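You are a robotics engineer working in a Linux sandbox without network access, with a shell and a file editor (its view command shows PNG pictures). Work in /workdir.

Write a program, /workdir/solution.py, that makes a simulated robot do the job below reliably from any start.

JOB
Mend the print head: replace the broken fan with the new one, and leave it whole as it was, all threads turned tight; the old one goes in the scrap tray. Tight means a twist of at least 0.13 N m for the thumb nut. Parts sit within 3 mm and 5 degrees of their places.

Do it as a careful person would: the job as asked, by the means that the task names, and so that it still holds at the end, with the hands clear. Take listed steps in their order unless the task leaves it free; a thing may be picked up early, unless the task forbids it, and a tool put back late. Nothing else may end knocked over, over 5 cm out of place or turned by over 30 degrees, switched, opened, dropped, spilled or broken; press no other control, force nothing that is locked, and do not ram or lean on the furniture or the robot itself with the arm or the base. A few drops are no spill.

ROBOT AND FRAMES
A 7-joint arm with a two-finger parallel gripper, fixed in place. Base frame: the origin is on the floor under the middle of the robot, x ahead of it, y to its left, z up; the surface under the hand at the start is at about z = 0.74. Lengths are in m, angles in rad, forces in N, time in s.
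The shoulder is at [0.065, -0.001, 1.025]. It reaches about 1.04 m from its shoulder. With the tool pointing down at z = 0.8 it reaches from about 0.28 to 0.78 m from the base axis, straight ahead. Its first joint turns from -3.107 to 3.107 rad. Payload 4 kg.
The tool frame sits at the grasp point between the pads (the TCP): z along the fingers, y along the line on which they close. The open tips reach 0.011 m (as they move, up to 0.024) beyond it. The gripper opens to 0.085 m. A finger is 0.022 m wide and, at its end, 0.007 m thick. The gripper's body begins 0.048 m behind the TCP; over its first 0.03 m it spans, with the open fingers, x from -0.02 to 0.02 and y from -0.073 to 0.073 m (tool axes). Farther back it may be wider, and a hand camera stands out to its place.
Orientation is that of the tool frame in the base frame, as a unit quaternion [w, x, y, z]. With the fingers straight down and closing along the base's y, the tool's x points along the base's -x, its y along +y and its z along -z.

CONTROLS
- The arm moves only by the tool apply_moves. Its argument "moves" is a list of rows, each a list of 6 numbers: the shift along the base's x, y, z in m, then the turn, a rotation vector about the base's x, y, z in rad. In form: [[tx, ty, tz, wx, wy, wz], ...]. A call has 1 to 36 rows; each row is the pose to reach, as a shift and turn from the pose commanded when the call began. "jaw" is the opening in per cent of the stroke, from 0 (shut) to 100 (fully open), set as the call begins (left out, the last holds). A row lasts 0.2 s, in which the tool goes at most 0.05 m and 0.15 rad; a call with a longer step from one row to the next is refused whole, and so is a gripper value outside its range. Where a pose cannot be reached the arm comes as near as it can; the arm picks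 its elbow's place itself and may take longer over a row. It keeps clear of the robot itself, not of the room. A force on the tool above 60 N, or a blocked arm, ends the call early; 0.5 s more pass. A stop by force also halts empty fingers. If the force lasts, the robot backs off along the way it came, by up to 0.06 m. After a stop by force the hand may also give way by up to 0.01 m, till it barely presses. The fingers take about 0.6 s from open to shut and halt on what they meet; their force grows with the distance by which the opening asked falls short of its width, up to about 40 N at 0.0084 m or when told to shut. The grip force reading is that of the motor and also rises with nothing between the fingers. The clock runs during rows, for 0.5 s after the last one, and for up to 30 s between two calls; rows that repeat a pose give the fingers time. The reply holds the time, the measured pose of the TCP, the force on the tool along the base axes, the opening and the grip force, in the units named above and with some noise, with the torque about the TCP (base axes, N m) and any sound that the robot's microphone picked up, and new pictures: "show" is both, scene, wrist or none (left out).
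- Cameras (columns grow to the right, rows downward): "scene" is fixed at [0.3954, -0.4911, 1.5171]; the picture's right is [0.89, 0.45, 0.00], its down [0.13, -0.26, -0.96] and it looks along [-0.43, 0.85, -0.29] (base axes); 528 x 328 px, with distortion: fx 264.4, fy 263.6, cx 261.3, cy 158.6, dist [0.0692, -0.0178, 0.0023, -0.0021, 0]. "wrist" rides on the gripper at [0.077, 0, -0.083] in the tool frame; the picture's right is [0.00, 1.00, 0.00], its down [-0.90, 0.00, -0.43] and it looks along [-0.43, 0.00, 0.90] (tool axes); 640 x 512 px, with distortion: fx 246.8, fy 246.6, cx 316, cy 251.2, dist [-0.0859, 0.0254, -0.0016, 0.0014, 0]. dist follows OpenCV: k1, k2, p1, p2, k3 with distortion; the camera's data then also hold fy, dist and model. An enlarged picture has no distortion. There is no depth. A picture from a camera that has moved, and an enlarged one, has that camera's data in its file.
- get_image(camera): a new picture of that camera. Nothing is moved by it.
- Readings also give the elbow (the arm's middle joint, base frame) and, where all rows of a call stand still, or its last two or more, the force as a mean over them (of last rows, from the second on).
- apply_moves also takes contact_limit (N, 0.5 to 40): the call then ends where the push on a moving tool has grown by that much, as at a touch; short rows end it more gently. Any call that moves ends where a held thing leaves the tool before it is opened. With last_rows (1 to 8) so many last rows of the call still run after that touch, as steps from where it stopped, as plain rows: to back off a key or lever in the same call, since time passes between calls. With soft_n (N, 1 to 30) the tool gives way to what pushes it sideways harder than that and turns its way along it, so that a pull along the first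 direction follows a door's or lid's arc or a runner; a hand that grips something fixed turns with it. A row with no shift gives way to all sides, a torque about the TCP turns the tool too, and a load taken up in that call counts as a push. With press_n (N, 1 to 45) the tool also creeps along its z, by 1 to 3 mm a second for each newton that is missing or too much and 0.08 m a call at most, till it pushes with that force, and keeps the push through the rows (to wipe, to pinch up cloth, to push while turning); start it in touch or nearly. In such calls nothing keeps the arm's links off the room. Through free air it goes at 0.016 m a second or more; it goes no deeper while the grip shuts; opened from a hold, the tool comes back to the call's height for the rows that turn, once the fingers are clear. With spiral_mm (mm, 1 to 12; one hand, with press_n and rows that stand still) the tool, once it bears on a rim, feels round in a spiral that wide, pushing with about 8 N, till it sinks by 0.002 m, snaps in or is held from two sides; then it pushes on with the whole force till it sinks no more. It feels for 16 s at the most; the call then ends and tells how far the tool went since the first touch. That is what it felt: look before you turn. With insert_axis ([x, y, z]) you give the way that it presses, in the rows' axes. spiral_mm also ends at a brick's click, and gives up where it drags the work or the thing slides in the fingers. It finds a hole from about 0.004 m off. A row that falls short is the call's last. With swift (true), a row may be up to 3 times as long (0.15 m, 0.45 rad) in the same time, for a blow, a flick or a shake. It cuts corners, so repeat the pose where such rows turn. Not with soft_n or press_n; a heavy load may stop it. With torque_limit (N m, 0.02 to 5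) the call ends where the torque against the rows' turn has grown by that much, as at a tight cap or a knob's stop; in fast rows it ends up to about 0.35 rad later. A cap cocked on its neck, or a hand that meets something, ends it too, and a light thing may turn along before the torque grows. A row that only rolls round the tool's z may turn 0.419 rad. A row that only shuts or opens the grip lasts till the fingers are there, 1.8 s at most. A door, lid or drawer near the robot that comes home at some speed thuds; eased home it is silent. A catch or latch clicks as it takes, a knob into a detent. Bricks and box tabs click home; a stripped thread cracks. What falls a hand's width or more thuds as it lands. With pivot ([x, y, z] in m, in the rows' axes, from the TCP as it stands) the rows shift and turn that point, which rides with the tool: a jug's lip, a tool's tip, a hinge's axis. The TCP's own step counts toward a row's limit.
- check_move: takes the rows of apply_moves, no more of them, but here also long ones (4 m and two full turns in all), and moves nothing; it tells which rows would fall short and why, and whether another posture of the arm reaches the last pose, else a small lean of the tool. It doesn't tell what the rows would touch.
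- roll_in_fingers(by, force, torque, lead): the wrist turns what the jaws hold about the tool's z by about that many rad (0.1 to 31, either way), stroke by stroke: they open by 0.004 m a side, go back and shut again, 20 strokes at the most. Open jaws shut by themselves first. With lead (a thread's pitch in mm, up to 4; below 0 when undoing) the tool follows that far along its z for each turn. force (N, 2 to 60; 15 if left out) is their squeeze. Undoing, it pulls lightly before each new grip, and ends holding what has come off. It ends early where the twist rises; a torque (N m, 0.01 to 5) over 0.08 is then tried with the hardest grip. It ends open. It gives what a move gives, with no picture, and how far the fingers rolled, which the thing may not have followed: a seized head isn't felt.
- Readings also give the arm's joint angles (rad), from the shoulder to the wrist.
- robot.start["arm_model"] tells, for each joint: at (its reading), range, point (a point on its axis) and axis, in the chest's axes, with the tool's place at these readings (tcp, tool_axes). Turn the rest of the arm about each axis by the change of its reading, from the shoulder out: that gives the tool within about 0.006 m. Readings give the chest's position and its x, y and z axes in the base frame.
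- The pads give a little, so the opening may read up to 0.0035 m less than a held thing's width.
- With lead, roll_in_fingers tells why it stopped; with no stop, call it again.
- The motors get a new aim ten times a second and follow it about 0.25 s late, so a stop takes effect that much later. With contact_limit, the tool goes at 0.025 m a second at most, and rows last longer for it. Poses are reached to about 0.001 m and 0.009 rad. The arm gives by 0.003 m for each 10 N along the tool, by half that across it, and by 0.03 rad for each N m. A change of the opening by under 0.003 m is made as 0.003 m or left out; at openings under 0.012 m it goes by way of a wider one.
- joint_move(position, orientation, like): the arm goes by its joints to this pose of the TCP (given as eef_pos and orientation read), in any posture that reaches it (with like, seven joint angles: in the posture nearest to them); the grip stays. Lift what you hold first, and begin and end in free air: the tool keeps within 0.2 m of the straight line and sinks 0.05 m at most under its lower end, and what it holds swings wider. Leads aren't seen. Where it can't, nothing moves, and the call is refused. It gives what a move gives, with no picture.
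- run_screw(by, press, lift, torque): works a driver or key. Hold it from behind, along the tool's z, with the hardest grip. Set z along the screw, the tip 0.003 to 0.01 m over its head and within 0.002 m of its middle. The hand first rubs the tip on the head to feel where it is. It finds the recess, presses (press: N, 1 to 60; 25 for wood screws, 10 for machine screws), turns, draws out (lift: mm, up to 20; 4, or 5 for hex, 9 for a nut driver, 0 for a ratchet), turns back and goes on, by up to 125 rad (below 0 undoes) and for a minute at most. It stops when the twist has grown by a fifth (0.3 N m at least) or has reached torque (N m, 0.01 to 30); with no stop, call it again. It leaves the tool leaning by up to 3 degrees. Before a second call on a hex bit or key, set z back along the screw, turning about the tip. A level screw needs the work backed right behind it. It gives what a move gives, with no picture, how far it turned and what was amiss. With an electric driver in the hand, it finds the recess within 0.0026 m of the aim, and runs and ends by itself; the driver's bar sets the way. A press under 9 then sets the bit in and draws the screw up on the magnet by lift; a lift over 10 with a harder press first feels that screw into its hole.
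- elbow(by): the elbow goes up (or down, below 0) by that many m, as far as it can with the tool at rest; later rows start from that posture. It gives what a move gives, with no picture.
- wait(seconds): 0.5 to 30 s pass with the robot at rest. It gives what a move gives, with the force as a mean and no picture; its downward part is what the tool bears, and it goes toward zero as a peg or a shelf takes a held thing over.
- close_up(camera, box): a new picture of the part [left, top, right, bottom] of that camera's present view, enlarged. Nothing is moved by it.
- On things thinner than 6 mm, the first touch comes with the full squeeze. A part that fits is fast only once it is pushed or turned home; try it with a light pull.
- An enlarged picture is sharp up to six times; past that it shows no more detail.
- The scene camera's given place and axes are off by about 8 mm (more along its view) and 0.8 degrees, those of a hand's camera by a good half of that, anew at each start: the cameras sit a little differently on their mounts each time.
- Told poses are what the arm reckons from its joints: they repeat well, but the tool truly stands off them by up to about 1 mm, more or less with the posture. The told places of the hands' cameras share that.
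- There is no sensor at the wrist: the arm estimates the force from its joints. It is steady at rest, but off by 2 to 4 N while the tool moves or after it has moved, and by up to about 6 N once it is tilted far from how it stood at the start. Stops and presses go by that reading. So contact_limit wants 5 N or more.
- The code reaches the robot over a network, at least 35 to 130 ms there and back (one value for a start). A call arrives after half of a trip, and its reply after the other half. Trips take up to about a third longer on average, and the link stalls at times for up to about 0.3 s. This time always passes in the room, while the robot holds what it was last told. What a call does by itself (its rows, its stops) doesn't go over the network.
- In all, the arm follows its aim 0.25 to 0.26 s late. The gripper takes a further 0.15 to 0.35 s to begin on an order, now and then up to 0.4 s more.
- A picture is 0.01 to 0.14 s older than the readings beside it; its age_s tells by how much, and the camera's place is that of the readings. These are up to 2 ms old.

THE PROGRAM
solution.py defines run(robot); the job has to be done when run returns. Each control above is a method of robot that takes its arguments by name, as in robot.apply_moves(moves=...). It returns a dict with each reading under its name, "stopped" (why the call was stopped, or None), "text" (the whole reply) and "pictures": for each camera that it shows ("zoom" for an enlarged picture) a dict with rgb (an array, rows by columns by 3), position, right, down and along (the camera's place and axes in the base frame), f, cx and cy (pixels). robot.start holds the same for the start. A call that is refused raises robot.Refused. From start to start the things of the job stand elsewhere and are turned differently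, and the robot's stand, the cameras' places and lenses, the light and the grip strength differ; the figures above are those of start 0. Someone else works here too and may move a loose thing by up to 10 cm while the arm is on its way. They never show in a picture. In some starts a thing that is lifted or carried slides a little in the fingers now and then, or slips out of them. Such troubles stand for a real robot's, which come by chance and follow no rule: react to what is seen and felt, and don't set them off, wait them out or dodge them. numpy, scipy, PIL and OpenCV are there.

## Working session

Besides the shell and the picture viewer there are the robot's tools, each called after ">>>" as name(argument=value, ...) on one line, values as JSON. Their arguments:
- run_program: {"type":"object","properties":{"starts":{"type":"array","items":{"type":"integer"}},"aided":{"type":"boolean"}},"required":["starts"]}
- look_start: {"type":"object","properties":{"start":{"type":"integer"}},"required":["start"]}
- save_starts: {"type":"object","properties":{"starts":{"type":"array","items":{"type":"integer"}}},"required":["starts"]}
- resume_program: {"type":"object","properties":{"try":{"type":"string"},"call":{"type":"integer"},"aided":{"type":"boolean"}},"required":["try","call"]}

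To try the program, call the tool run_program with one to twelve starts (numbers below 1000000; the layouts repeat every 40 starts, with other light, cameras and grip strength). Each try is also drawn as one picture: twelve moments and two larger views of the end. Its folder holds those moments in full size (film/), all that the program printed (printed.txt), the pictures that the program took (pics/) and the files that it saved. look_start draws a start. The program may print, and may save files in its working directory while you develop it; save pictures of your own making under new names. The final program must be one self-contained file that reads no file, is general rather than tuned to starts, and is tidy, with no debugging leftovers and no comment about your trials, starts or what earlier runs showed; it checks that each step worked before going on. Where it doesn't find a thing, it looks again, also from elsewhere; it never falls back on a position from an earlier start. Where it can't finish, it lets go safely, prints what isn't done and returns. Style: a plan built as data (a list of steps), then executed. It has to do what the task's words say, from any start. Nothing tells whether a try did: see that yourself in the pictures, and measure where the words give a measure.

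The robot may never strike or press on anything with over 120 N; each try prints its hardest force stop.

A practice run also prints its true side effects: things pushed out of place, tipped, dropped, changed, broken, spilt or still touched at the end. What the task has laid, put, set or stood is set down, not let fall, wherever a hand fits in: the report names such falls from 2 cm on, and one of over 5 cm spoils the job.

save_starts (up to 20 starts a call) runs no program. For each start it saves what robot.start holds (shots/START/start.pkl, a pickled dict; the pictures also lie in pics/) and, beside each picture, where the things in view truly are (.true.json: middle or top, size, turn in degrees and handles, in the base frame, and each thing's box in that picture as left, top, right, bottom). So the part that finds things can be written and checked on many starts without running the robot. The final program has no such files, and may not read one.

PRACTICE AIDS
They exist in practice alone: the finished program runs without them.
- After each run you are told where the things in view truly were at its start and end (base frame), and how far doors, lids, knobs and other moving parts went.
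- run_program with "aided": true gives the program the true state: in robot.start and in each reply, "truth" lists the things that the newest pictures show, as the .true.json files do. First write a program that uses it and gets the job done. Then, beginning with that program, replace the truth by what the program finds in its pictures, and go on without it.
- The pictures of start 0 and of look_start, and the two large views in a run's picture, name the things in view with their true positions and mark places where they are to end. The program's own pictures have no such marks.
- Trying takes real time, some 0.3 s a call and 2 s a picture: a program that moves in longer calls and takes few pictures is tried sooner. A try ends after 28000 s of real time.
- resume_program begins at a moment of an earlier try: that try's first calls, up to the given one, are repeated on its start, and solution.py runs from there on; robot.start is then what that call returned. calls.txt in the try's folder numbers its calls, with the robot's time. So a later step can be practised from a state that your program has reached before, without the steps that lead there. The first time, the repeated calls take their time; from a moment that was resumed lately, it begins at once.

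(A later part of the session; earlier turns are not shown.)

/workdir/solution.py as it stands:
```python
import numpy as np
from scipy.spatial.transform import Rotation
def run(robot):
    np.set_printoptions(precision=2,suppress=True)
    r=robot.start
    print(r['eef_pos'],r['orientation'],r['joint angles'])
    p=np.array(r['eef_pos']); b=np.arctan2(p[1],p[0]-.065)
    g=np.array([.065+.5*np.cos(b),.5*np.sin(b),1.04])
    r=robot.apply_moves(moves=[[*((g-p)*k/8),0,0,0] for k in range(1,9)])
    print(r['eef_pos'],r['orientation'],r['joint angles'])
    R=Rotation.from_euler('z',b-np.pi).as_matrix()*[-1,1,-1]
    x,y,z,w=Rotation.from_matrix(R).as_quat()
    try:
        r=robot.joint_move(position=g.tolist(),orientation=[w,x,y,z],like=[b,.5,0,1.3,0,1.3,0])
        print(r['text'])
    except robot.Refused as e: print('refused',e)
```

```bash
cd /workdir && wc -l src/*.py && cat build.sh && cat src/a_vision.py
```

```text
  479 src/a_vision.py
  234 src/b_arm.py
  832 src/c_job.py
   94 src/z_debug.py
 1639 total
#!/bin/bash
# build.sh final | debug
cd /workdir; cat src/a_vision.py src/b_arm.py src/c_job.py > solution.py
[ "$1" = final ] || cat src/z_debug.py $2 >> solution.py
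python3 -c "import solution" && wc -l solution.py
"""Replaces the print head's broken fan with the new one.

Everything is found with the wrist camera, by fitting the outlines of the parts
to its pictures. The job itself is the list PLAN at the end of the file.

A part's frame has its origin in the middle of its underside. The head's frame
has its origin on the bench under the fan, with y toward the motor. The hand's
frame sits at the TCP, with z up along the fingers and x away from the camera.
"""
from collections import namedtuple

import cv2
import numpy as np
from scipy import ndimage
from scipy.optimize import least_squares
from scipy.spatial.transform import Rotation

MM = 1e-3
QUARTER = np.pi / 2
UP = np.array([0.0, 0.0, 1.0])
BENCH_HEIGHT = 0.74


class Trouble(Exception):
    """An attempt went wrong in a way that another attempt may mend."""


class Failure(Exception):
    """The job cannot go on."""


# ---------------------------------------------------------------- geometry

def rotation(vector):
    return cv2.Rodrigues(np.asarray(vector, float))[0]


def direction(bearing):
    return np.array([np.cos(bearing), np.sin(bearing), 0.0])


def nearest(angle, to, period=2 * np.pi):
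    """The angle, shifted by whole periods to lie nearest to another."""
    return angle + period * round((to - angle) / period)


def apart(a, b):
    """Horizontal distance between points."""
    return np.linalg.norm((np.asarray(a) - b)[..., :2], axis=-1)


def grid(xs, ys, zs=(0.0,)):
    return np.stack(np.meshgrid(xs, ys, zs, indexing="ij"), -1).reshape(-1, 3)


def spread(half, step):
    count = int(round(half / step))
    return np.arange(-count, count + 1) * step


class Pose:
    def __init__(self, p, R):
        self.p, self.R = np.array(p, float), R

    @classmethod
    def of(cls, x=0.0, y=0.0, z=0.0, yaw=0.0, pitch=0.0, roll=0.0):
        return cls([x, y, z], Rotation.from_euler("ZYX", [yaw, pitch, roll]).as_matrix())

    @property
    def yaw(self):
        return np.arctan2(-self.R[0, 1], self.R[1, 1])

    @property
    def tilt(self):
        return np.arccos(np.clip(self.R[2, 2], -1, 1))

    def __call__(self, points):
        return np.asarray(points) @ self.R.T + self.p

    def __mul__(self, other):
        return Pose(self(other.p), self.R @ other.R)

    def local(self, points):
        return (np.asarray(points) - self.p) @ self.R

    def inverse(self):
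        return Pose(-self.p @ self.R, self.R.T)

    def upright(self):
        return Pose.of(*self.p, self.yaw)

    def backed(self, distance):
        return self.shifted(self.R[:, 2] * distance)

    def shifted(self, shift):
        return Pose(self.p + shift, self.R)

    def raised(self, height):
        return self.shifted(UP * height)

    def turned(self, vector, about):
        R = rotation(vector)
        return Pose(about + R @ (self.p - about), R @ self.R)

    def nudged(self, twist):
        """Shifted and turned a little along and about its own axes."""
        return self * Pose(twist[:3], rotation(twist[3:]))


def behind(eye, points, boxes):
    """Which points the boxes (x0, x1, y0, y1, z0, z1) hide from the eye."""
    hidden = np.zeros(len(points), bool)
    rays = eye - points
    rays[abs(rays) < 1e-9] = 1e-9
    for box in boxes:
        a, b = (box[0::2] - points) / rays, (box[1::2] - points) / rays
        enter, leave = np.minimum(a, b).max(1), np.maximum(a, b).min(1)
        hidden |= (enter < leave) & (enter < 1) & (leave > 0.004)
    return hidden


def gaps(boxes, points):
    """How far each point lies outside each box, along x, y and z."""
    return np.maximum(np.maximum(boxes[:, None, 0::2] - points, points - boxes[:, None, 1::2]), 0)


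def box_points(boxes, count=5):
    return np.vstack([grid(*(np.linspace(box[k], box[k + 1], count) for k in (0, 2, 4)))
                      for box in boxes])


def flat_grid(half, step):
    return grid(spread(half, step), spread(half, step))


# ------------------------------------------------------------------ shapes

# Directions in log colour in which a thing exceeds its surroundings.
DARK = np.array([-0.5, -0.5, -0.5])
TEAL = np.array([-0.7, 0.7, 0.0])
RED = np.array([1.0, -1.0, 0.0])
WARM = np.array([0.7, 0.0, -0.7])
BEIGE = np.array([-0.4, 1.9, -1.5])

# A convex piece of a shape: a part of its body (face 0) or a mark on its top (1) or underside (-1).
Piece = namedtuple("Piece", "corners cue samples face")
Shape = namedtuple("Shape", "pieces centre radius symmetry cues")


def slab(x0, x1, y0, y1, rounding, levels, cue, samples, face=0):
    """A prism on a rounded rectangle, given in mm."""
    angles = (np.arange(32) + 0.5) * np.pi / 16
    cos, sin = np.cos(angles), np.sin(angles)
    x = np.where(cos > 0, x1 - rounding, x0 + rounding) + 1.004 * rounding * cos
    y = np.where(sin > 0, y1 - rounding, y0 + rounding) + 1.004 * rounding * sin
    corners = np.vstack([np.c_[x, y, np.full(32, z)] for z in levels])
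    return Piece(corners * MM, cue, samples, face)


def disc(x, y, r, levels, cue, samples, face=0):
    return slab(x - r, x + r, y - r, y + r, r, levels, cue, samples, face)


FAN_MARKS = [disc(0, 0, 9.56, [15], -DARK, 28, 1)] + [
    disc(x, y, 2.4, [level], DARK, 8, face)
    for x in (-20, 20) for y in (-20, 20) for level, face in ((15, 1), (0, -1))]

HEAD = Shape(
    [slab(-75.2, 75.2, -75.1, 90.2, 8, [0.5, 16], WARM, 80),
     slab(-39.9, 39.9, -34.9, 79.9, 6, [20.5, 23], RED, 70, 1),
     *[disc(x, y, 3.9, [19.5, 21], -WARM, 10, 1) for x in (-63, 63) for y in (-62.8, 78)],
     *[disc(x, y, 2.7, [25, 26], DARK, 10, 1) for x in (-33, 33) for y in (-27, 70)]],
    np.array([0, 7.5, 18]) * MM, 90 * MM, 1, [WARM])
TRAY = Shape([slab(-65, 65, -55, 55, 7, [1, 27], RED, 100)], UP * 14 * MM, 65 * MM, 2, [RED])
NUT = Shape(
    [disc(0, 0, 9.74, [3, 13], DARK, 48), disc(0, 0, 6.8, [0.1, 4], DARK, 30),
     disc(0, 0, 2.4, [13.1], DARK, 14, 1), disc(0, 0, 2.4, [0], DARK, 14, -1)],
    UP * 7.5 * MM, 10 * MM, 0, [DARK])
GUARD = Shape(
    [slab(-25.4, 25.4, -25.4, 25.4, 3.5, [0.8, 4], TEAL, 100), disc(0, 0, 7, [4, 16], TEAL, 24),
     disc(0, 0, 6.8, [16], TEAL - DARK / 2, 20, 1)],
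    UP * 3 * MM, 28 * MM, 4, [TEAL])
NEW_FAN = Shape(
    [slab(-25, 25, -25, 25, 3.4, [0.6, 15], DARK, 72), *FAN_MARKS],
    UP * 7.5 * MM, 28 * MM, 4, [DARK])
OLD_FAN = Shape(
    [disc(0, 0, 22.5, [15], DARK, 40, 1), disc(0, 0, 22.5, [0], DARK, 40, -1), *FAN_MARKS],
    UP * 7.5 * MM, 28 * MM, 4, [BEIGE, DARK])

# Solids as boxes. The head: board, plate, heat sink, motor, hot end and the two studs.
HEAD_BOXES = np.array([[-75, 75, -75, 90, 0, 18], [-40, 40, -35, 80, 18, 24],
                       [-25, 25, -25, 25, 27, 44], [-22, 22, 36, 80, 27, 48],
                       [-12, 12, -54, -26, 27, 44], [-23, -17, -23, -17, 44, 71],
                       [17, 23, 17, 23, 44, 71]]) * MM
TRAY_BOXES = np.array([[-65, 65, -55, -48, 0, 28], [-65, 65, 48, 55, 0, 28],
                       [-65, -58, -55, 55, 0, 28], [58, 65, -55, 55, 0, 28],
                       [-58, 58, -48, 48, 0, 4]]) * MM
STACK_BOXES = np.array([[-30, 30, -30, 30, 27, 76]]) * MM
NUT_BOXES = np.array([[-9.7, 9.7, -9.7, 9.7, 0, 13]]) * MM
GUARD_BOXES = np.array([[-25.4, 25.4, -25.4, 25.4, 0, 4], [-7, 7, -7, 7, 4, 16]]) * MM
FAN_BOXES = np.array([[-25, 25, -25, 25, 0, 15]]) * MM
CAMERA_BOX = np.array([-100, -40, -25, 25, 62, 110]) * MM


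def tip_depth(width):
    """How far the fingertips reach beyond the TCP at an opening."""
    return np.interp(width, [0.021, 0.036, 0.051, 0.068, 0.085],
                     [0.0239, 0.0228, 0.0205, 0.0166, 0.0108])


def hand_boxes(width):
    """The gripper as boxes in the hand's frame."""
    y, z = width / 2, -tip_depth(width)
    left = np.array([[-0.0115, 0.0115, y + 0.001, y + 0.008, z, z + 0.04],
                     [-0.009, 0.009, y + 0.007, y + 0.018, z + 0.004, z + 0.04],
                     [-0.02, 0.02, y + 0.001, y + 0.035, z + 0.036, 0.08]])
    right = left[:, [0, 1, 3, 2, 4, 5]] * [1, 1, -1, -1, 1, 1]
    return np.vstack([left, right, [-0.03, 0.03, -0.045, 0.045, 0.045, 0.08],
                      [-0.045, 0.045, -0.045, 0.045, 0.08, 0.2]])


def hand_points(width):
    return box_points(np.vstack([hand_boxes(width), CAMERA_BOX]))


# ------------------------------------------------------------------ vision

class View:
    """A picture, its camera, and the things (pose, boxes) that block its sight."""

    def __init__(self, picture, mount, blockers):
        u, _, vt = np.linalg.svd(np.c_[picture["right"], picture["down"], picture["along"]])
        self.told = Pose(picture["position"], u @ vt)
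        self.camera = self.told.nudged(mount)
        self.focal = np.array([picture["f"], picture.get("fy", picture["f"])])
        self.middle = np.array([picture["cx"], picture["cy"]])
        self.distortion = np.array(picture.get("dist", np.zeros(5)), float)
        self.image = cv2.GaussianBlur(np.log(picture["rgb"].astype(np.float32) + 12), (0, 0), 0.8)
        self.size = np.array(self.image.shape[1::-1])
        self.blockers = blockers

    def project(self, points):
        q = self.camera.local(points)
        depth = np.maximum(q[..., 2], 1e-3)
        x, y = q[..., 0] / depth, q[..., 1] / depth
        k1, k2, p1, p2, k3 = self.distortion
        r2 = np.minimum(x * x + y * y, 5.0)
        radial = 1 + r2 * (k1 + r2 * (k2 + r2 * k3))
        u = x * radial + 2 * p1 * x * y + p2 * (r2 + 2 * x * x)
        v = y * radial + 2 * p2 * x * y + p1 * (r2 + 2 * y * y)
        return np.stack([u, v], -1) * self.focal + self.middle

    def scale(self, point):
        """Pixels per metre at a point."""
        return self.focal[0] / max(self.camera.local(point)[2], 0.03)

    def sees(self, points):
        pixels = self.project(points)
        seen = (pixels > 3).all(1) & (pixels < self.size - 4).all(1)
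        for pose, boxes in self.blockers:
            seen[seen] = ~behind(pose.local(self.camera.p), pose.local(points[seen]), boxes)
        return seen

    def colours(self, pixels):
        flat = pixels.reshape(-1, 2).astype(np.float32)
        rows = np.pad(flat, ((0, -len(flat) % 1024), (0, 0))).reshape(-1, 1024, 2)
        values = cv2.remap(self.image, rows, None, cv2.INTER_LINEAR,
                           borderMode=cv2.BORDER_REPLICATE)
        return values.reshape(-1, 3)[:len(flat)].reshape(*pixels.shape[:-1], 3)


def outline(view, shape, pose):
    """Visible points of a shape's outline, their outward normals in the picture, their cues."""
    eye = pose.local(view.camera.p)
    rows, body = [np.zeros((0, 9))], []
    for corners, cue, samples, face in shape.pieces:
        sight = eye - corners.mean(0)
        if face and face * sight[2] < 0.3 * np.linalg.norm(sight):
            continue
        pixels = view.project(pose(corners))
        loop = cv2.convexHull(pixels.astype(np.float32), returnPoints=False)[:, 0]
        loop = np.append(loop, loop[0])
        sides = np.diff(pixels[loop], axis=0)
        lengths = np.linalg.norm(sides, axis=1) + 1e-9
        normals = sides[:, ::-1] * [1, -1] / lengths[:, None]
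        ends = np.cumsum(lengths)
        along = (np.arange(samples) + 0.5) / samples * ends[-1]
        k = np.searchsorted(ends, along)
        back = ((ends[k] - along) / lengths[k])[:, None]
        points = corners[loop[k + 1]] * (1 - back) + corners[loop[k]] * back
        rows.append(np.hstack([points, normals[k], np.tile([*cue, face], (samples, 1))]))
        if not face:
            body.append((normals, (pixels[loop[1:]] * normals).sum(1)))
    table = np.vstack(rows)
    pixels = view.project(pose(table[:, :3]))
    keep = view.sees(pose(table[:, :3]))
    for normals, limits in body:
        inside = (pixels @ normals.T - limits).max(1) < -0.3 * MM * view.scale(pose.p)
        keep &= ~inside | (table[:, 8] != 0)
    return table[keep, :3], table[keep, 3:5], table[keep, 5:8]


def usual_samples(shape):
    return sum(piece.samples for piece in shape.pieces if piece.face >= 0)


def search_step(shape):
    return 2 * MM + shape.radius / 20


def contrast(view, shape, pose, shifts):
    """How well a shape's outline stands out in a picture, for each shift of a pose."""
    points, normals, cues = outline(view, shape, pose)
    if len(points) < 8:
        return np.zeros(len(shifts))
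    gap = normals * max(1.5, 0.7 * search_step(shape) * view.scale(pose.p))
    pixels = view.project(pose(points) + shifts[:, None])
    steps = ((view.colours(pixels - gap) - view.colours(pixels + gap)) * cues).sum(-1)
    return np.clip(steps, -0.1, 0.35).sum(1) / max(len(points), 0.4 * usual_samples(shape))


def ranked(views, shape, poses, shifts):
    """Each pose at its best shift, with its contrast, the best first."""
    found = []
    for pose in poses:
        scores = np.mean([contrast(view, shape, pose, shifts) for view in views], axis=0)
        found.append((scores.max(), pose.shifted(shifts[scores.argmax()])))
    return sorted(found, key=lambda entry: -entry[0])


def seek(view, shape, poses, shifts):
    return ranked([view], shape, poses, shifts)[0][1]


def find_edges(view, pixels, normals, cues, reach):
    """Offset to the best edge along each normal, and that edge's strength from 0 to 1."""
    offsets = np.arange(-reach - 2, reach + 3.0)
    lines = pixels[:, None] + offsets[:, None] * normals[:, None]
    aside = (normals[:, ::-1] * [1.2, -1.2])[:, None]
    colours = sum(view.colours(lines + k * aside) for k in (-1, 0, 1)) / 3
    profile = (colours * cues[:, None]).sum(-1)
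    slope = profile[:, :-2] - profile[:, 2:]
    left, middle, right = slope[:, :-2], slope[:, 1:-1], slope[:, 2:]
    offsets = offsets[2:-2]
    merit = np.where((middle >= left) & (middle > right), middle, 0)
    k = (merit * np.exp(-0.5 * (offsets / reach) ** 2)).argmax(1)
    a, b, c, strength = (m[np.arange(len(k)), k] for m in (left, middle, right, merit))
    fraction = np.clip(0.5 * (a - c) / np.minimum(a - 2 * b + c, -1e-6), -0.5, 0.5)
    return offsets[k] + fraction, np.where(strength > 0.04, np.minimum(strength / 0.2, 1), 0)


# Doubts of a fit: shifts along and turns about x, y and z.
STANDING = np.array([5 * MM, 5 * MM, 5 * MM, 0.01, 0.01, 0.03])
LYING = np.array([5 * MM, 5 * MM, 0.3 * MM, 0.003, 0.003, 0.1])
LOOSE = np.array([4 * MM, 4 * MM, 4 * MM, 0.1, 0.1, 0.1])
SEATED = np.array([0.5 * MM, 0.5 * MM, 3 * MM, 0.03, 0.03, 0.03])
THREADED = np.array([0.1 * MM, 0.1 * MM, 3 * MM, 0.01, 0.01, 0.01])
HELD = np.array([2 * MM, 1 * MM, 3 * MM, 0.01, 0.05, 0.02])

# A fitted pose; the share of its outline that lies on edges; how much of the pictures it explains.
Match = namedtuple("Match", "pose share merit")


def fit(views, shape, start, doubt, axes=np.eye(3)):
    """Refines a pose whose six doubts lie along and about the axes."""
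    centre = start(shape.centre)

    def posed(x):
        twist = x * doubt
        return start.turned(axes @ twist[3:], centre).shifted(axes @ twist[:3])

    def misses(x):
        pose = posed(x)
        return np.concatenate([((view.project(pose(points)) - edges) * normals).sum(1)
                               for view, points, normals, edges in traces])

    x = np.zeros(6)
    for narrowing in (1.2, 0.8, 0.5, 0.3, 0.25, 0.25):
        traces, strength, scale = [], [], []
        for view in views:
            points, normals, cues = outline(view, shape, posed(x))
            if len(points) >= 12:
                pixels = view.project(posed(x)(points))
                reach = max(2, int(narrowing * search_step(shape) * view.scale(centre)))
                offsets, found = find_edges(view, pixels, normals, cues, reach)
                traces.append((view, points, normals, pixels + normals * offsets[:, None]))
                strength += list(found)
                scale += [view.scale(centre)] * len(found)
        if not traces:
            return Match(start, 0.0, 0.0)
        strength, scale, miss = np.array(strength), np.array(scale), misses(x)
        tolerance = np.maximum(0.8, narrowing * search_step(shape) * scale / 5)
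        slopes = np.column_stack([(misses(x + 0.01 * e) - miss) / 0.01 for e in np.eye(6)])
        step, weight = np.zeros(6), strength
        for _ in range(5):
            step = np.linalg.solve(slopes.T * weight @ slopes + np.eye(6),
                                   -slopes.T * weight @ miss - x)
            weight = strength / (1 + ((miss + slopes @ step) / tolerance) ** 2)
        x = x + step
    agree = (abs(misses(x)) < np.maximum(1.0, 0.5 * MM * scale)) & (strength > 0.3)
    share = agree.sum() / max(len(agree), 0.3 * usual_samples(shape) * len(views))
    return Match(posed(x), share, (agree - 0.4).sum())


def headings(shape, spacing=None):
    """The turns about a shape's own axis that a search has to try."""
    if not shape.symmetry:
        return np.zeros(1)
    spacing = spacing or 1.3 * search_step(shape) / shape.radius
    return np.arange(0, 2 * np.pi / shape.symmetry, spacing)


def attitudes(shape, centre, spacing=None):
    """Poses of a shape about its centre: upright, or tumbled every way in steps of the spacing."""
    leans = [np.zeros(3)]
    for tilt in np.linspace(0, np.pi, 1 + 2 * round(QUARTER / spacing))[1:] if spacing else ():
        count = max(1, round(2 * np.pi * np.sin(tilt) / spacing))
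        leans += [tilt * direction(2 * np.pi * k / count) for k in range(count)]
    spins = [Pose.of(*-shape.centre).turned(UP * yaw, np.zeros(3))
             for yaw in headings(shape, spacing)]
    return [Pose(centre, rotation(lean)) * spin for lean in leans for spin in spins]


def blobs(view, shape, level, ground):
    """Places at a height where a patch of a shape's colour and size stands out from the ground."""
    cell = max(2.5 * MM, shape.radius / 10)
    points = flat_grid(0.6, cell) + [*view.camera.p[:2], level]
    seen = view.sees(points).reshape(len(spread(0.6, cell)), -1)
    colours = view.colours(view.project(points)) - ground

    def mean(values, radius):
        weight, total = (cv2.GaussianBlur(m.astype(np.float32), (0, 0), radius / cell)
                         for m in (seen, values.reshape(seen.shape) * seen))
        return total / (weight + 0.02)

    places, strengths = [], []
    for cue in shape.cues:
        excess = (colours @ cue).clip(0)
        response = (mean(excess, 0.55 * shape.radius) - mean(excess, 1.4 * shape.radius)) * seen
        peaks = response == ndimage.maximum_filter(response, int(1.5 * shape.radius / cell))
        peaks &= response > 0.02
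        places += list(points[peaks.ravel()])
        strengths += list(response[peaks])
    return [places[k] for k in np.argsort(strengths)[::-1][:60]]


def candidates(view, shape, places):
    """Rough upright poses of a shape at places of a picture, the most likely first."""
    shifts = flat_grid(max(0.3 * shape.radius, 6 * MM), search_step(shape))
    found = [ranked([view], shape, attitudes(shape, place), shifts)[0] for place in places]
    return [pose for score, pose in sorted(found, key=lambda entry: -entry[0]) if score > 0.1]


def glimpse(view, shape, place):
    """The ways in which a shape may lie near a place of one picture, the best match first."""
    shifts = flat_grid(0.3 * shape.radius + 4 * MM, search_step(shape))
    poses = [pose for _, pose in ranked([view], shape, attitudes(shape, place, 0.35), shifts)]
    flat = [next(pose for pose in poses if side * pose.R[2, 2] > 0.99) for side in (1, -1)]
    matches = [fit([view], shape, pose, LOOSE) for pose in poses[:16] + flat]
    return sorted(matches, key=lambda match: -match.merit)


def best_match(views, shape, poses):
    """Of poses that fit the first picture, the one that fits all pictures at some depth."""
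    centre = poses[0](shape.centre)
    sight = views[0].camera.p - centre
    depths = spread(0.03, 1.5 * MM)[:, None] * sight / np.linalg.norm(sight)
    matches = [fit(views, shape, pose, LOOSE) for _, pose in ranked(views, shape, poses, depths)]
    return max(matches, key=lambda match: match.merit + 4 * (match.pose.tilt < 0.1))


def settled(pose, shape, floor):
    """A measured pose, made exact where it is nearly upright or nearly on a floor."""
    if pose.tilt < 0.08:
        pose = pose.upright()
        return pose.raised(floor - pose.p[2]) if pose.p[2] < floor + 2 * MM else pose
    if not shape.symmetry:
        return Pose.of(*pose.p, np.arctan2(pose.R[1, 2], pose.R[0, 2]), pose.tilt)
    return pose
```

```bash
cd /workdir && cat src/b_arm.py
```

```text
# ------------------------------------------------------------------ motion

class Arm:
    """Moves the hand through states (x, y, z, yaw, pitch, roll) and tracks the commanded one."""

    def __init__(self, robot):
        self.robot = robot
        model = robot.start["arm_model"]
        shoulder, elbow, wrist = np.array(model["point"])[[1, 3, 5]]
        self.shoulder = shoulder + robot.start["chest position"]
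        self.span = np.linalg.norm(elbow - shoulder) + np.linalg.norm(wrist - elbow) - 0.02
        self.length = np.linalg.norm(model["tcp"] - wrist)
        self.adopt(robot.start)

    @property
    def hand(self):
        w, x, y, z = self.reading["orientation"]
        tool = Rotation.from_quat([x, y, z, w]).as_matrix()
        return Pose(self.reading["eef_pos"], tool * [-1, 1, -1])

    @property
    def width(self):
        return self.reading["grip_width"]

    def adopt(self, reading):
        """Takes the measured pose of a reading for the commanded one."""
        self.reading = reading
        hand = self.hand
        self.aim = self.state(hand, self.easy_yaw(hand.p) + reading["joint angles"][6])

    def easy_yaw(self, point):
        """The hand's yaw at which the last joint is in the middle of its range."""
        x, y, _ = point - self.shoulder
        return np.arctan2(y, x) - np.pi

    def twist(self, pose):
        """How far a pose turns the last joint from the middle of its range."""
        return abs(nearest(pose.yaw - self.easy_yaw(pose.p), 0))

    def state(self, pose, yaw_near=None):
        yaw, pitch, roll = Rotation.from_matrix(pose.R).as_euler("ZYX")
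        yaw_near = self.easy_yaw(pose.p) if yaw_near is None else yaw_near
        return np.r_[pose.p, nearest(yaw, yaw_near), pitch, roll]

    def reaches(self, pose):
        stretch = np.linalg.norm(pose(UP * self.length) - self.shoulder)
        return 0.28 < stretch < self.span and self.twist(pose) < 2.4

    def leaned(self, pose, pivot):
        """The pose, leaned about a point toward the robot as far as the arm's reach needs."""
        axis = np.cross(pose.p - self.shoulder, UP)
        for angle in np.arange(0, 0.8, 0.02):
            result = pose.turned(axis / np.linalg.norm(axis) * angle, pivot)
            if np.linalg.norm(result(UP * self.length) - self.shoulder) < self.span:
                return result
        raise Trouble("a place is out of reach")

    def send(self, states, opening=None, **options):
        """Runs one row for each state. Returns why the call was stopped, or None."""
        origin = Pose.of(*self.aim)
        rows = []
        for pose in (Pose.of(*state) for state in states):
            turn = Rotation.from_matrix(pose.R @ origin.R.T).as_rotvec()
            rows.append(np.r_[pose.p - origin.p, turn].round(6).tolist())
        if opening is not None:
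            options["jaw"] = min(100.0, opening / 0.085 * 100)
        self.reading = self.robot.apply_moves(moves=rows, **options)
        self.aim = np.array(states[-1])
        stopped = self.reading["stopped"]
        error = self.state(self.hand, self.aim[3]) - self.aim
        if not stopped and (np.linalg.norm(error[:3]) > 0.008 or abs(error[3:]).max() > 0.08):
            stopped = "the arm fell short"
        if stopped:
            self.adopt(self.reading)
        return stopped

    def follow(self, waypoints, step=0.04, **options):
        """Goes through the states in straight lines. Returns why it stopped, or None."""
        states, last = [], self.aim
        for goal in waypoints:
            change = goal - last
            rows = max(np.linalg.norm(change[:3]) / step, np.linalg.norm(change[3:]) / 0.13)
            if rows > 1e-3:
                states += list(np.linspace(last, goal, int(np.ceil(rows)) + 1)[1:])
                last = goal
        states.append(last)
        calls = int(np.ceil(max(len(states) / 36, np.ptp(np.array(states)[:, 3]) / 2.2)))
        for part in np.array_split(states, calls):
            stopped = self.send(part, **options)
            if stopped:
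                return stopped
        return None

    def fly(self, waypoints, **options):
        """A move through free air, after which the commanded pose is trimmed."""
        stopped = self.follow(waypoints, **options)
        if stopped:
            raise Trouble(stopped)
        error = self.state(self.hand, self.aim[3]) - self.aim
        self.aim = self.aim + error * (0.8 if np.linalg.norm(error[:3]) > 1.2 * MM else 0.4)

    def shift(self, vector):
        self.fly([self.aim + np.r_[vector, 0, 0, 0]], step=0.015)

    def settle(self, pose):
        """Goes to a nearby pose as exactly as the joints allow."""
        for _ in range(4):
            self.fly([self.state(pose, self.aim[3])], step=0.02)
            if apart(self.hand.p, pose.p) < 0.4 * MM and abs(self.hand.p[2] - pose.p[2]) < 0.8 * MM:
                break

    def feel(self, shift, force, step=0.004):
        """Moves slowly until the shift is made or something resists. Tells if it did."""
        stopped = self.follow([self.aim + np.r_[shift, 0, 0, 0]], step, contact_limit=force)
        if stopped and "force" not in stopped:
            raise Trouble(stopped)
        lagging = (self.aim[:3] - self.hand.p) @ shift > 2.5 * MM * np.linalg.norm(shift)
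        if lagging:
            self.send([np.r_[self.hand.p, self.aim[3:]]])
        return bool(stopped) or lagging

    def jaw(self, opening):
        self.send([self.aim] * 2, opening)

    def tug(self):
        """Pulls a little at what the fingers grip. Tells if it stayed where it was."""
        start, height = self.aim, self.hand.p[2]
        stopped = self.send([start + [0, 0, 2.5 * MM, 0, 0, 0]] * 2)
        risen = self.hand.p[2] - height
        if stopped or self.send([start]):
            raise Trouble(self.reading["stopped"])
        return risen < 1.3 * MM

    def feel_for_hole(self):
        self.adopt(self.robot.apply_moves(moves=[[0] * 6] * 3, press_n=6, spiral_mm=3))

    def raise_elbow(self):
        self.adopt(self.robot.elbow(by=0.4))


class Eye:
    """The wrist camera with the correction of its mount."""

    def __init__(self, robot, arm):
        self.robot, self.arm = robot, arm
        self.mount = np.zeros(6)
        self.first = View(robot.start["pictures"]["wrist"], self.mount, [])
        self.first_hand = arm.hand

    def view(self, picture, blockers):
        hand = (self.arm.hand, hand_boxes(self.arm.width))
        return View(picture, self.mount, [hand, *blockers])

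    def wide(self, blockers=()):
        return self.view(self.robot.get_image(camera="wrist")["pictures"]["wrist"], blockers)

    def zoom(self, point, radius, blockers=()):
        """An enlarged picture of what lies within a radius of a point."""
        as_at_first = self.first_hand(self.arm.hand.local(point))
        size = self.first.size
        half = size / 2 * np.clip(2.2 * radius * self.first.scale(as_at_first) / size[1], 0.17, 1)
        middle = np.clip(self.first.project(as_at_first), half, size - half)
        box = [int(edge) for edge in np.r_[middle - half, middle + half]]
        return self.view(self.robot.close_up(camera="wrist", box=box)["pictures"]["zoom"], blockers)

    def calibrate(self, sightings, head):
        """Fits the mount and the head's pose to pairs (told camera, head as the camera saw it)."""
        marks = np.array([[20, 20, 70], [-20, -20, 70], [0, 0, 20]]) * MM
        level = Pose.of(*head.p[:2], BENCH_HEIGHT, head.yaw)
        doubts = np.array([6, 6, 6, 12, 12, 12, 50, 50, 2, 2, 2, 100])

        def misses(x):
            truth = level.nudged(x[6:] * MM)(marks)
            return np.array([(told.nudged(x[:6] * MM) * seen)(marks) - truth
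                             for told, seen in sightings]).ravel() / MM

        x = least_squares(lambda x: np.r_[misses(x) / 0.4, x / doubts], np.zeros(12)).x
        self.mount = x[:6] * MM
        return level.nudged(x[6:] * MM), abs(misses(x)).max() * MM


class Bench:
    """A plan of the bench round the head, made from wide pictures.

    Its layers tell how far a place is from anything but bare mat (room), from the mat's
    rim (inland), and from what may stand beside or behind the mat (headway).
    """

    CELL = 0.004

    def __init__(self, head, views, shoulder):
        self.head = head
        self.axis = spread(0.7, self.CELL)
        local = grid(self.axis, self.axis)
        self.points = head(local)
        off_board = np.max(abs(local - HEAD.centre)[:, :2] - [0.075, 0.083], axis=1)
        border = (off_board > 0.02) & (off_board < 0.05)
        self.mat = np.median(np.vstack([
            view.colours(view.project(self.points[border & view.sees(self.points)]))
            for view in views]), axis=0)
        bare = np.any([self.shows_mat(view, self.points) & view.sees(self.points)
                       for view in views], axis=0)
        square = (len(self.axis), -1)
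        labels, _ = ndimage.label(ndimage.median_filter(bare.reshape(square), 3))
        counts = np.bincount(labels.ravel()[border], minlength=2)
        self.bare = labels == counts[1:].argmax() + 1
        land = ndimage.binary_fill_holes(self.bare | (off_board < 0.03).reshape(square))
        toward_robot = head.local(shoulder)[:2] / apart(shoulder, head.p)
        airy = np.any([ndimage.shift(land, k * toward_robot, order=0) for k in range(0, 100, 4)], 0)
        self.room, self.inland, self.headway = (self.depth(m) for m in (self.bare, land, airy))

    def depth(self, region):
        """How far each cell lies inside a region; negative outside it."""
        return (ndimage.distance_transform_edt(region)
                - ndimage.distance_transform_edt(~region)) * self.CELL

    def shows_mat(self, view, points):
        change = view.colours(view.project(points)) - self.mat
        brightness = change.mean(1)
        hue = np.linalg.norm(change - brightness[:, None], axis=1)
        return (hue < 0.13) & (brightness > -0.7) & (brightness < 0.6)

    def read(self, layer, points):
        cells = np.round((self.head.local(points)[..., :2] - self.axis[0]) / self.CELL)
        i, j = np.clip(cells, 0, len(self.axis) - 1).astype(int).T
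        return layer[i, j]

    def halves(self):
        """The middles of the two halves of the bare mat, the one with the head first."""
        points = self.points[self.bare.ravel()]
        order = np.argsort(apart(points, self.head.p))
        return [np.median(half, axis=0) for half in np.array_split(points[order], 2)]
```

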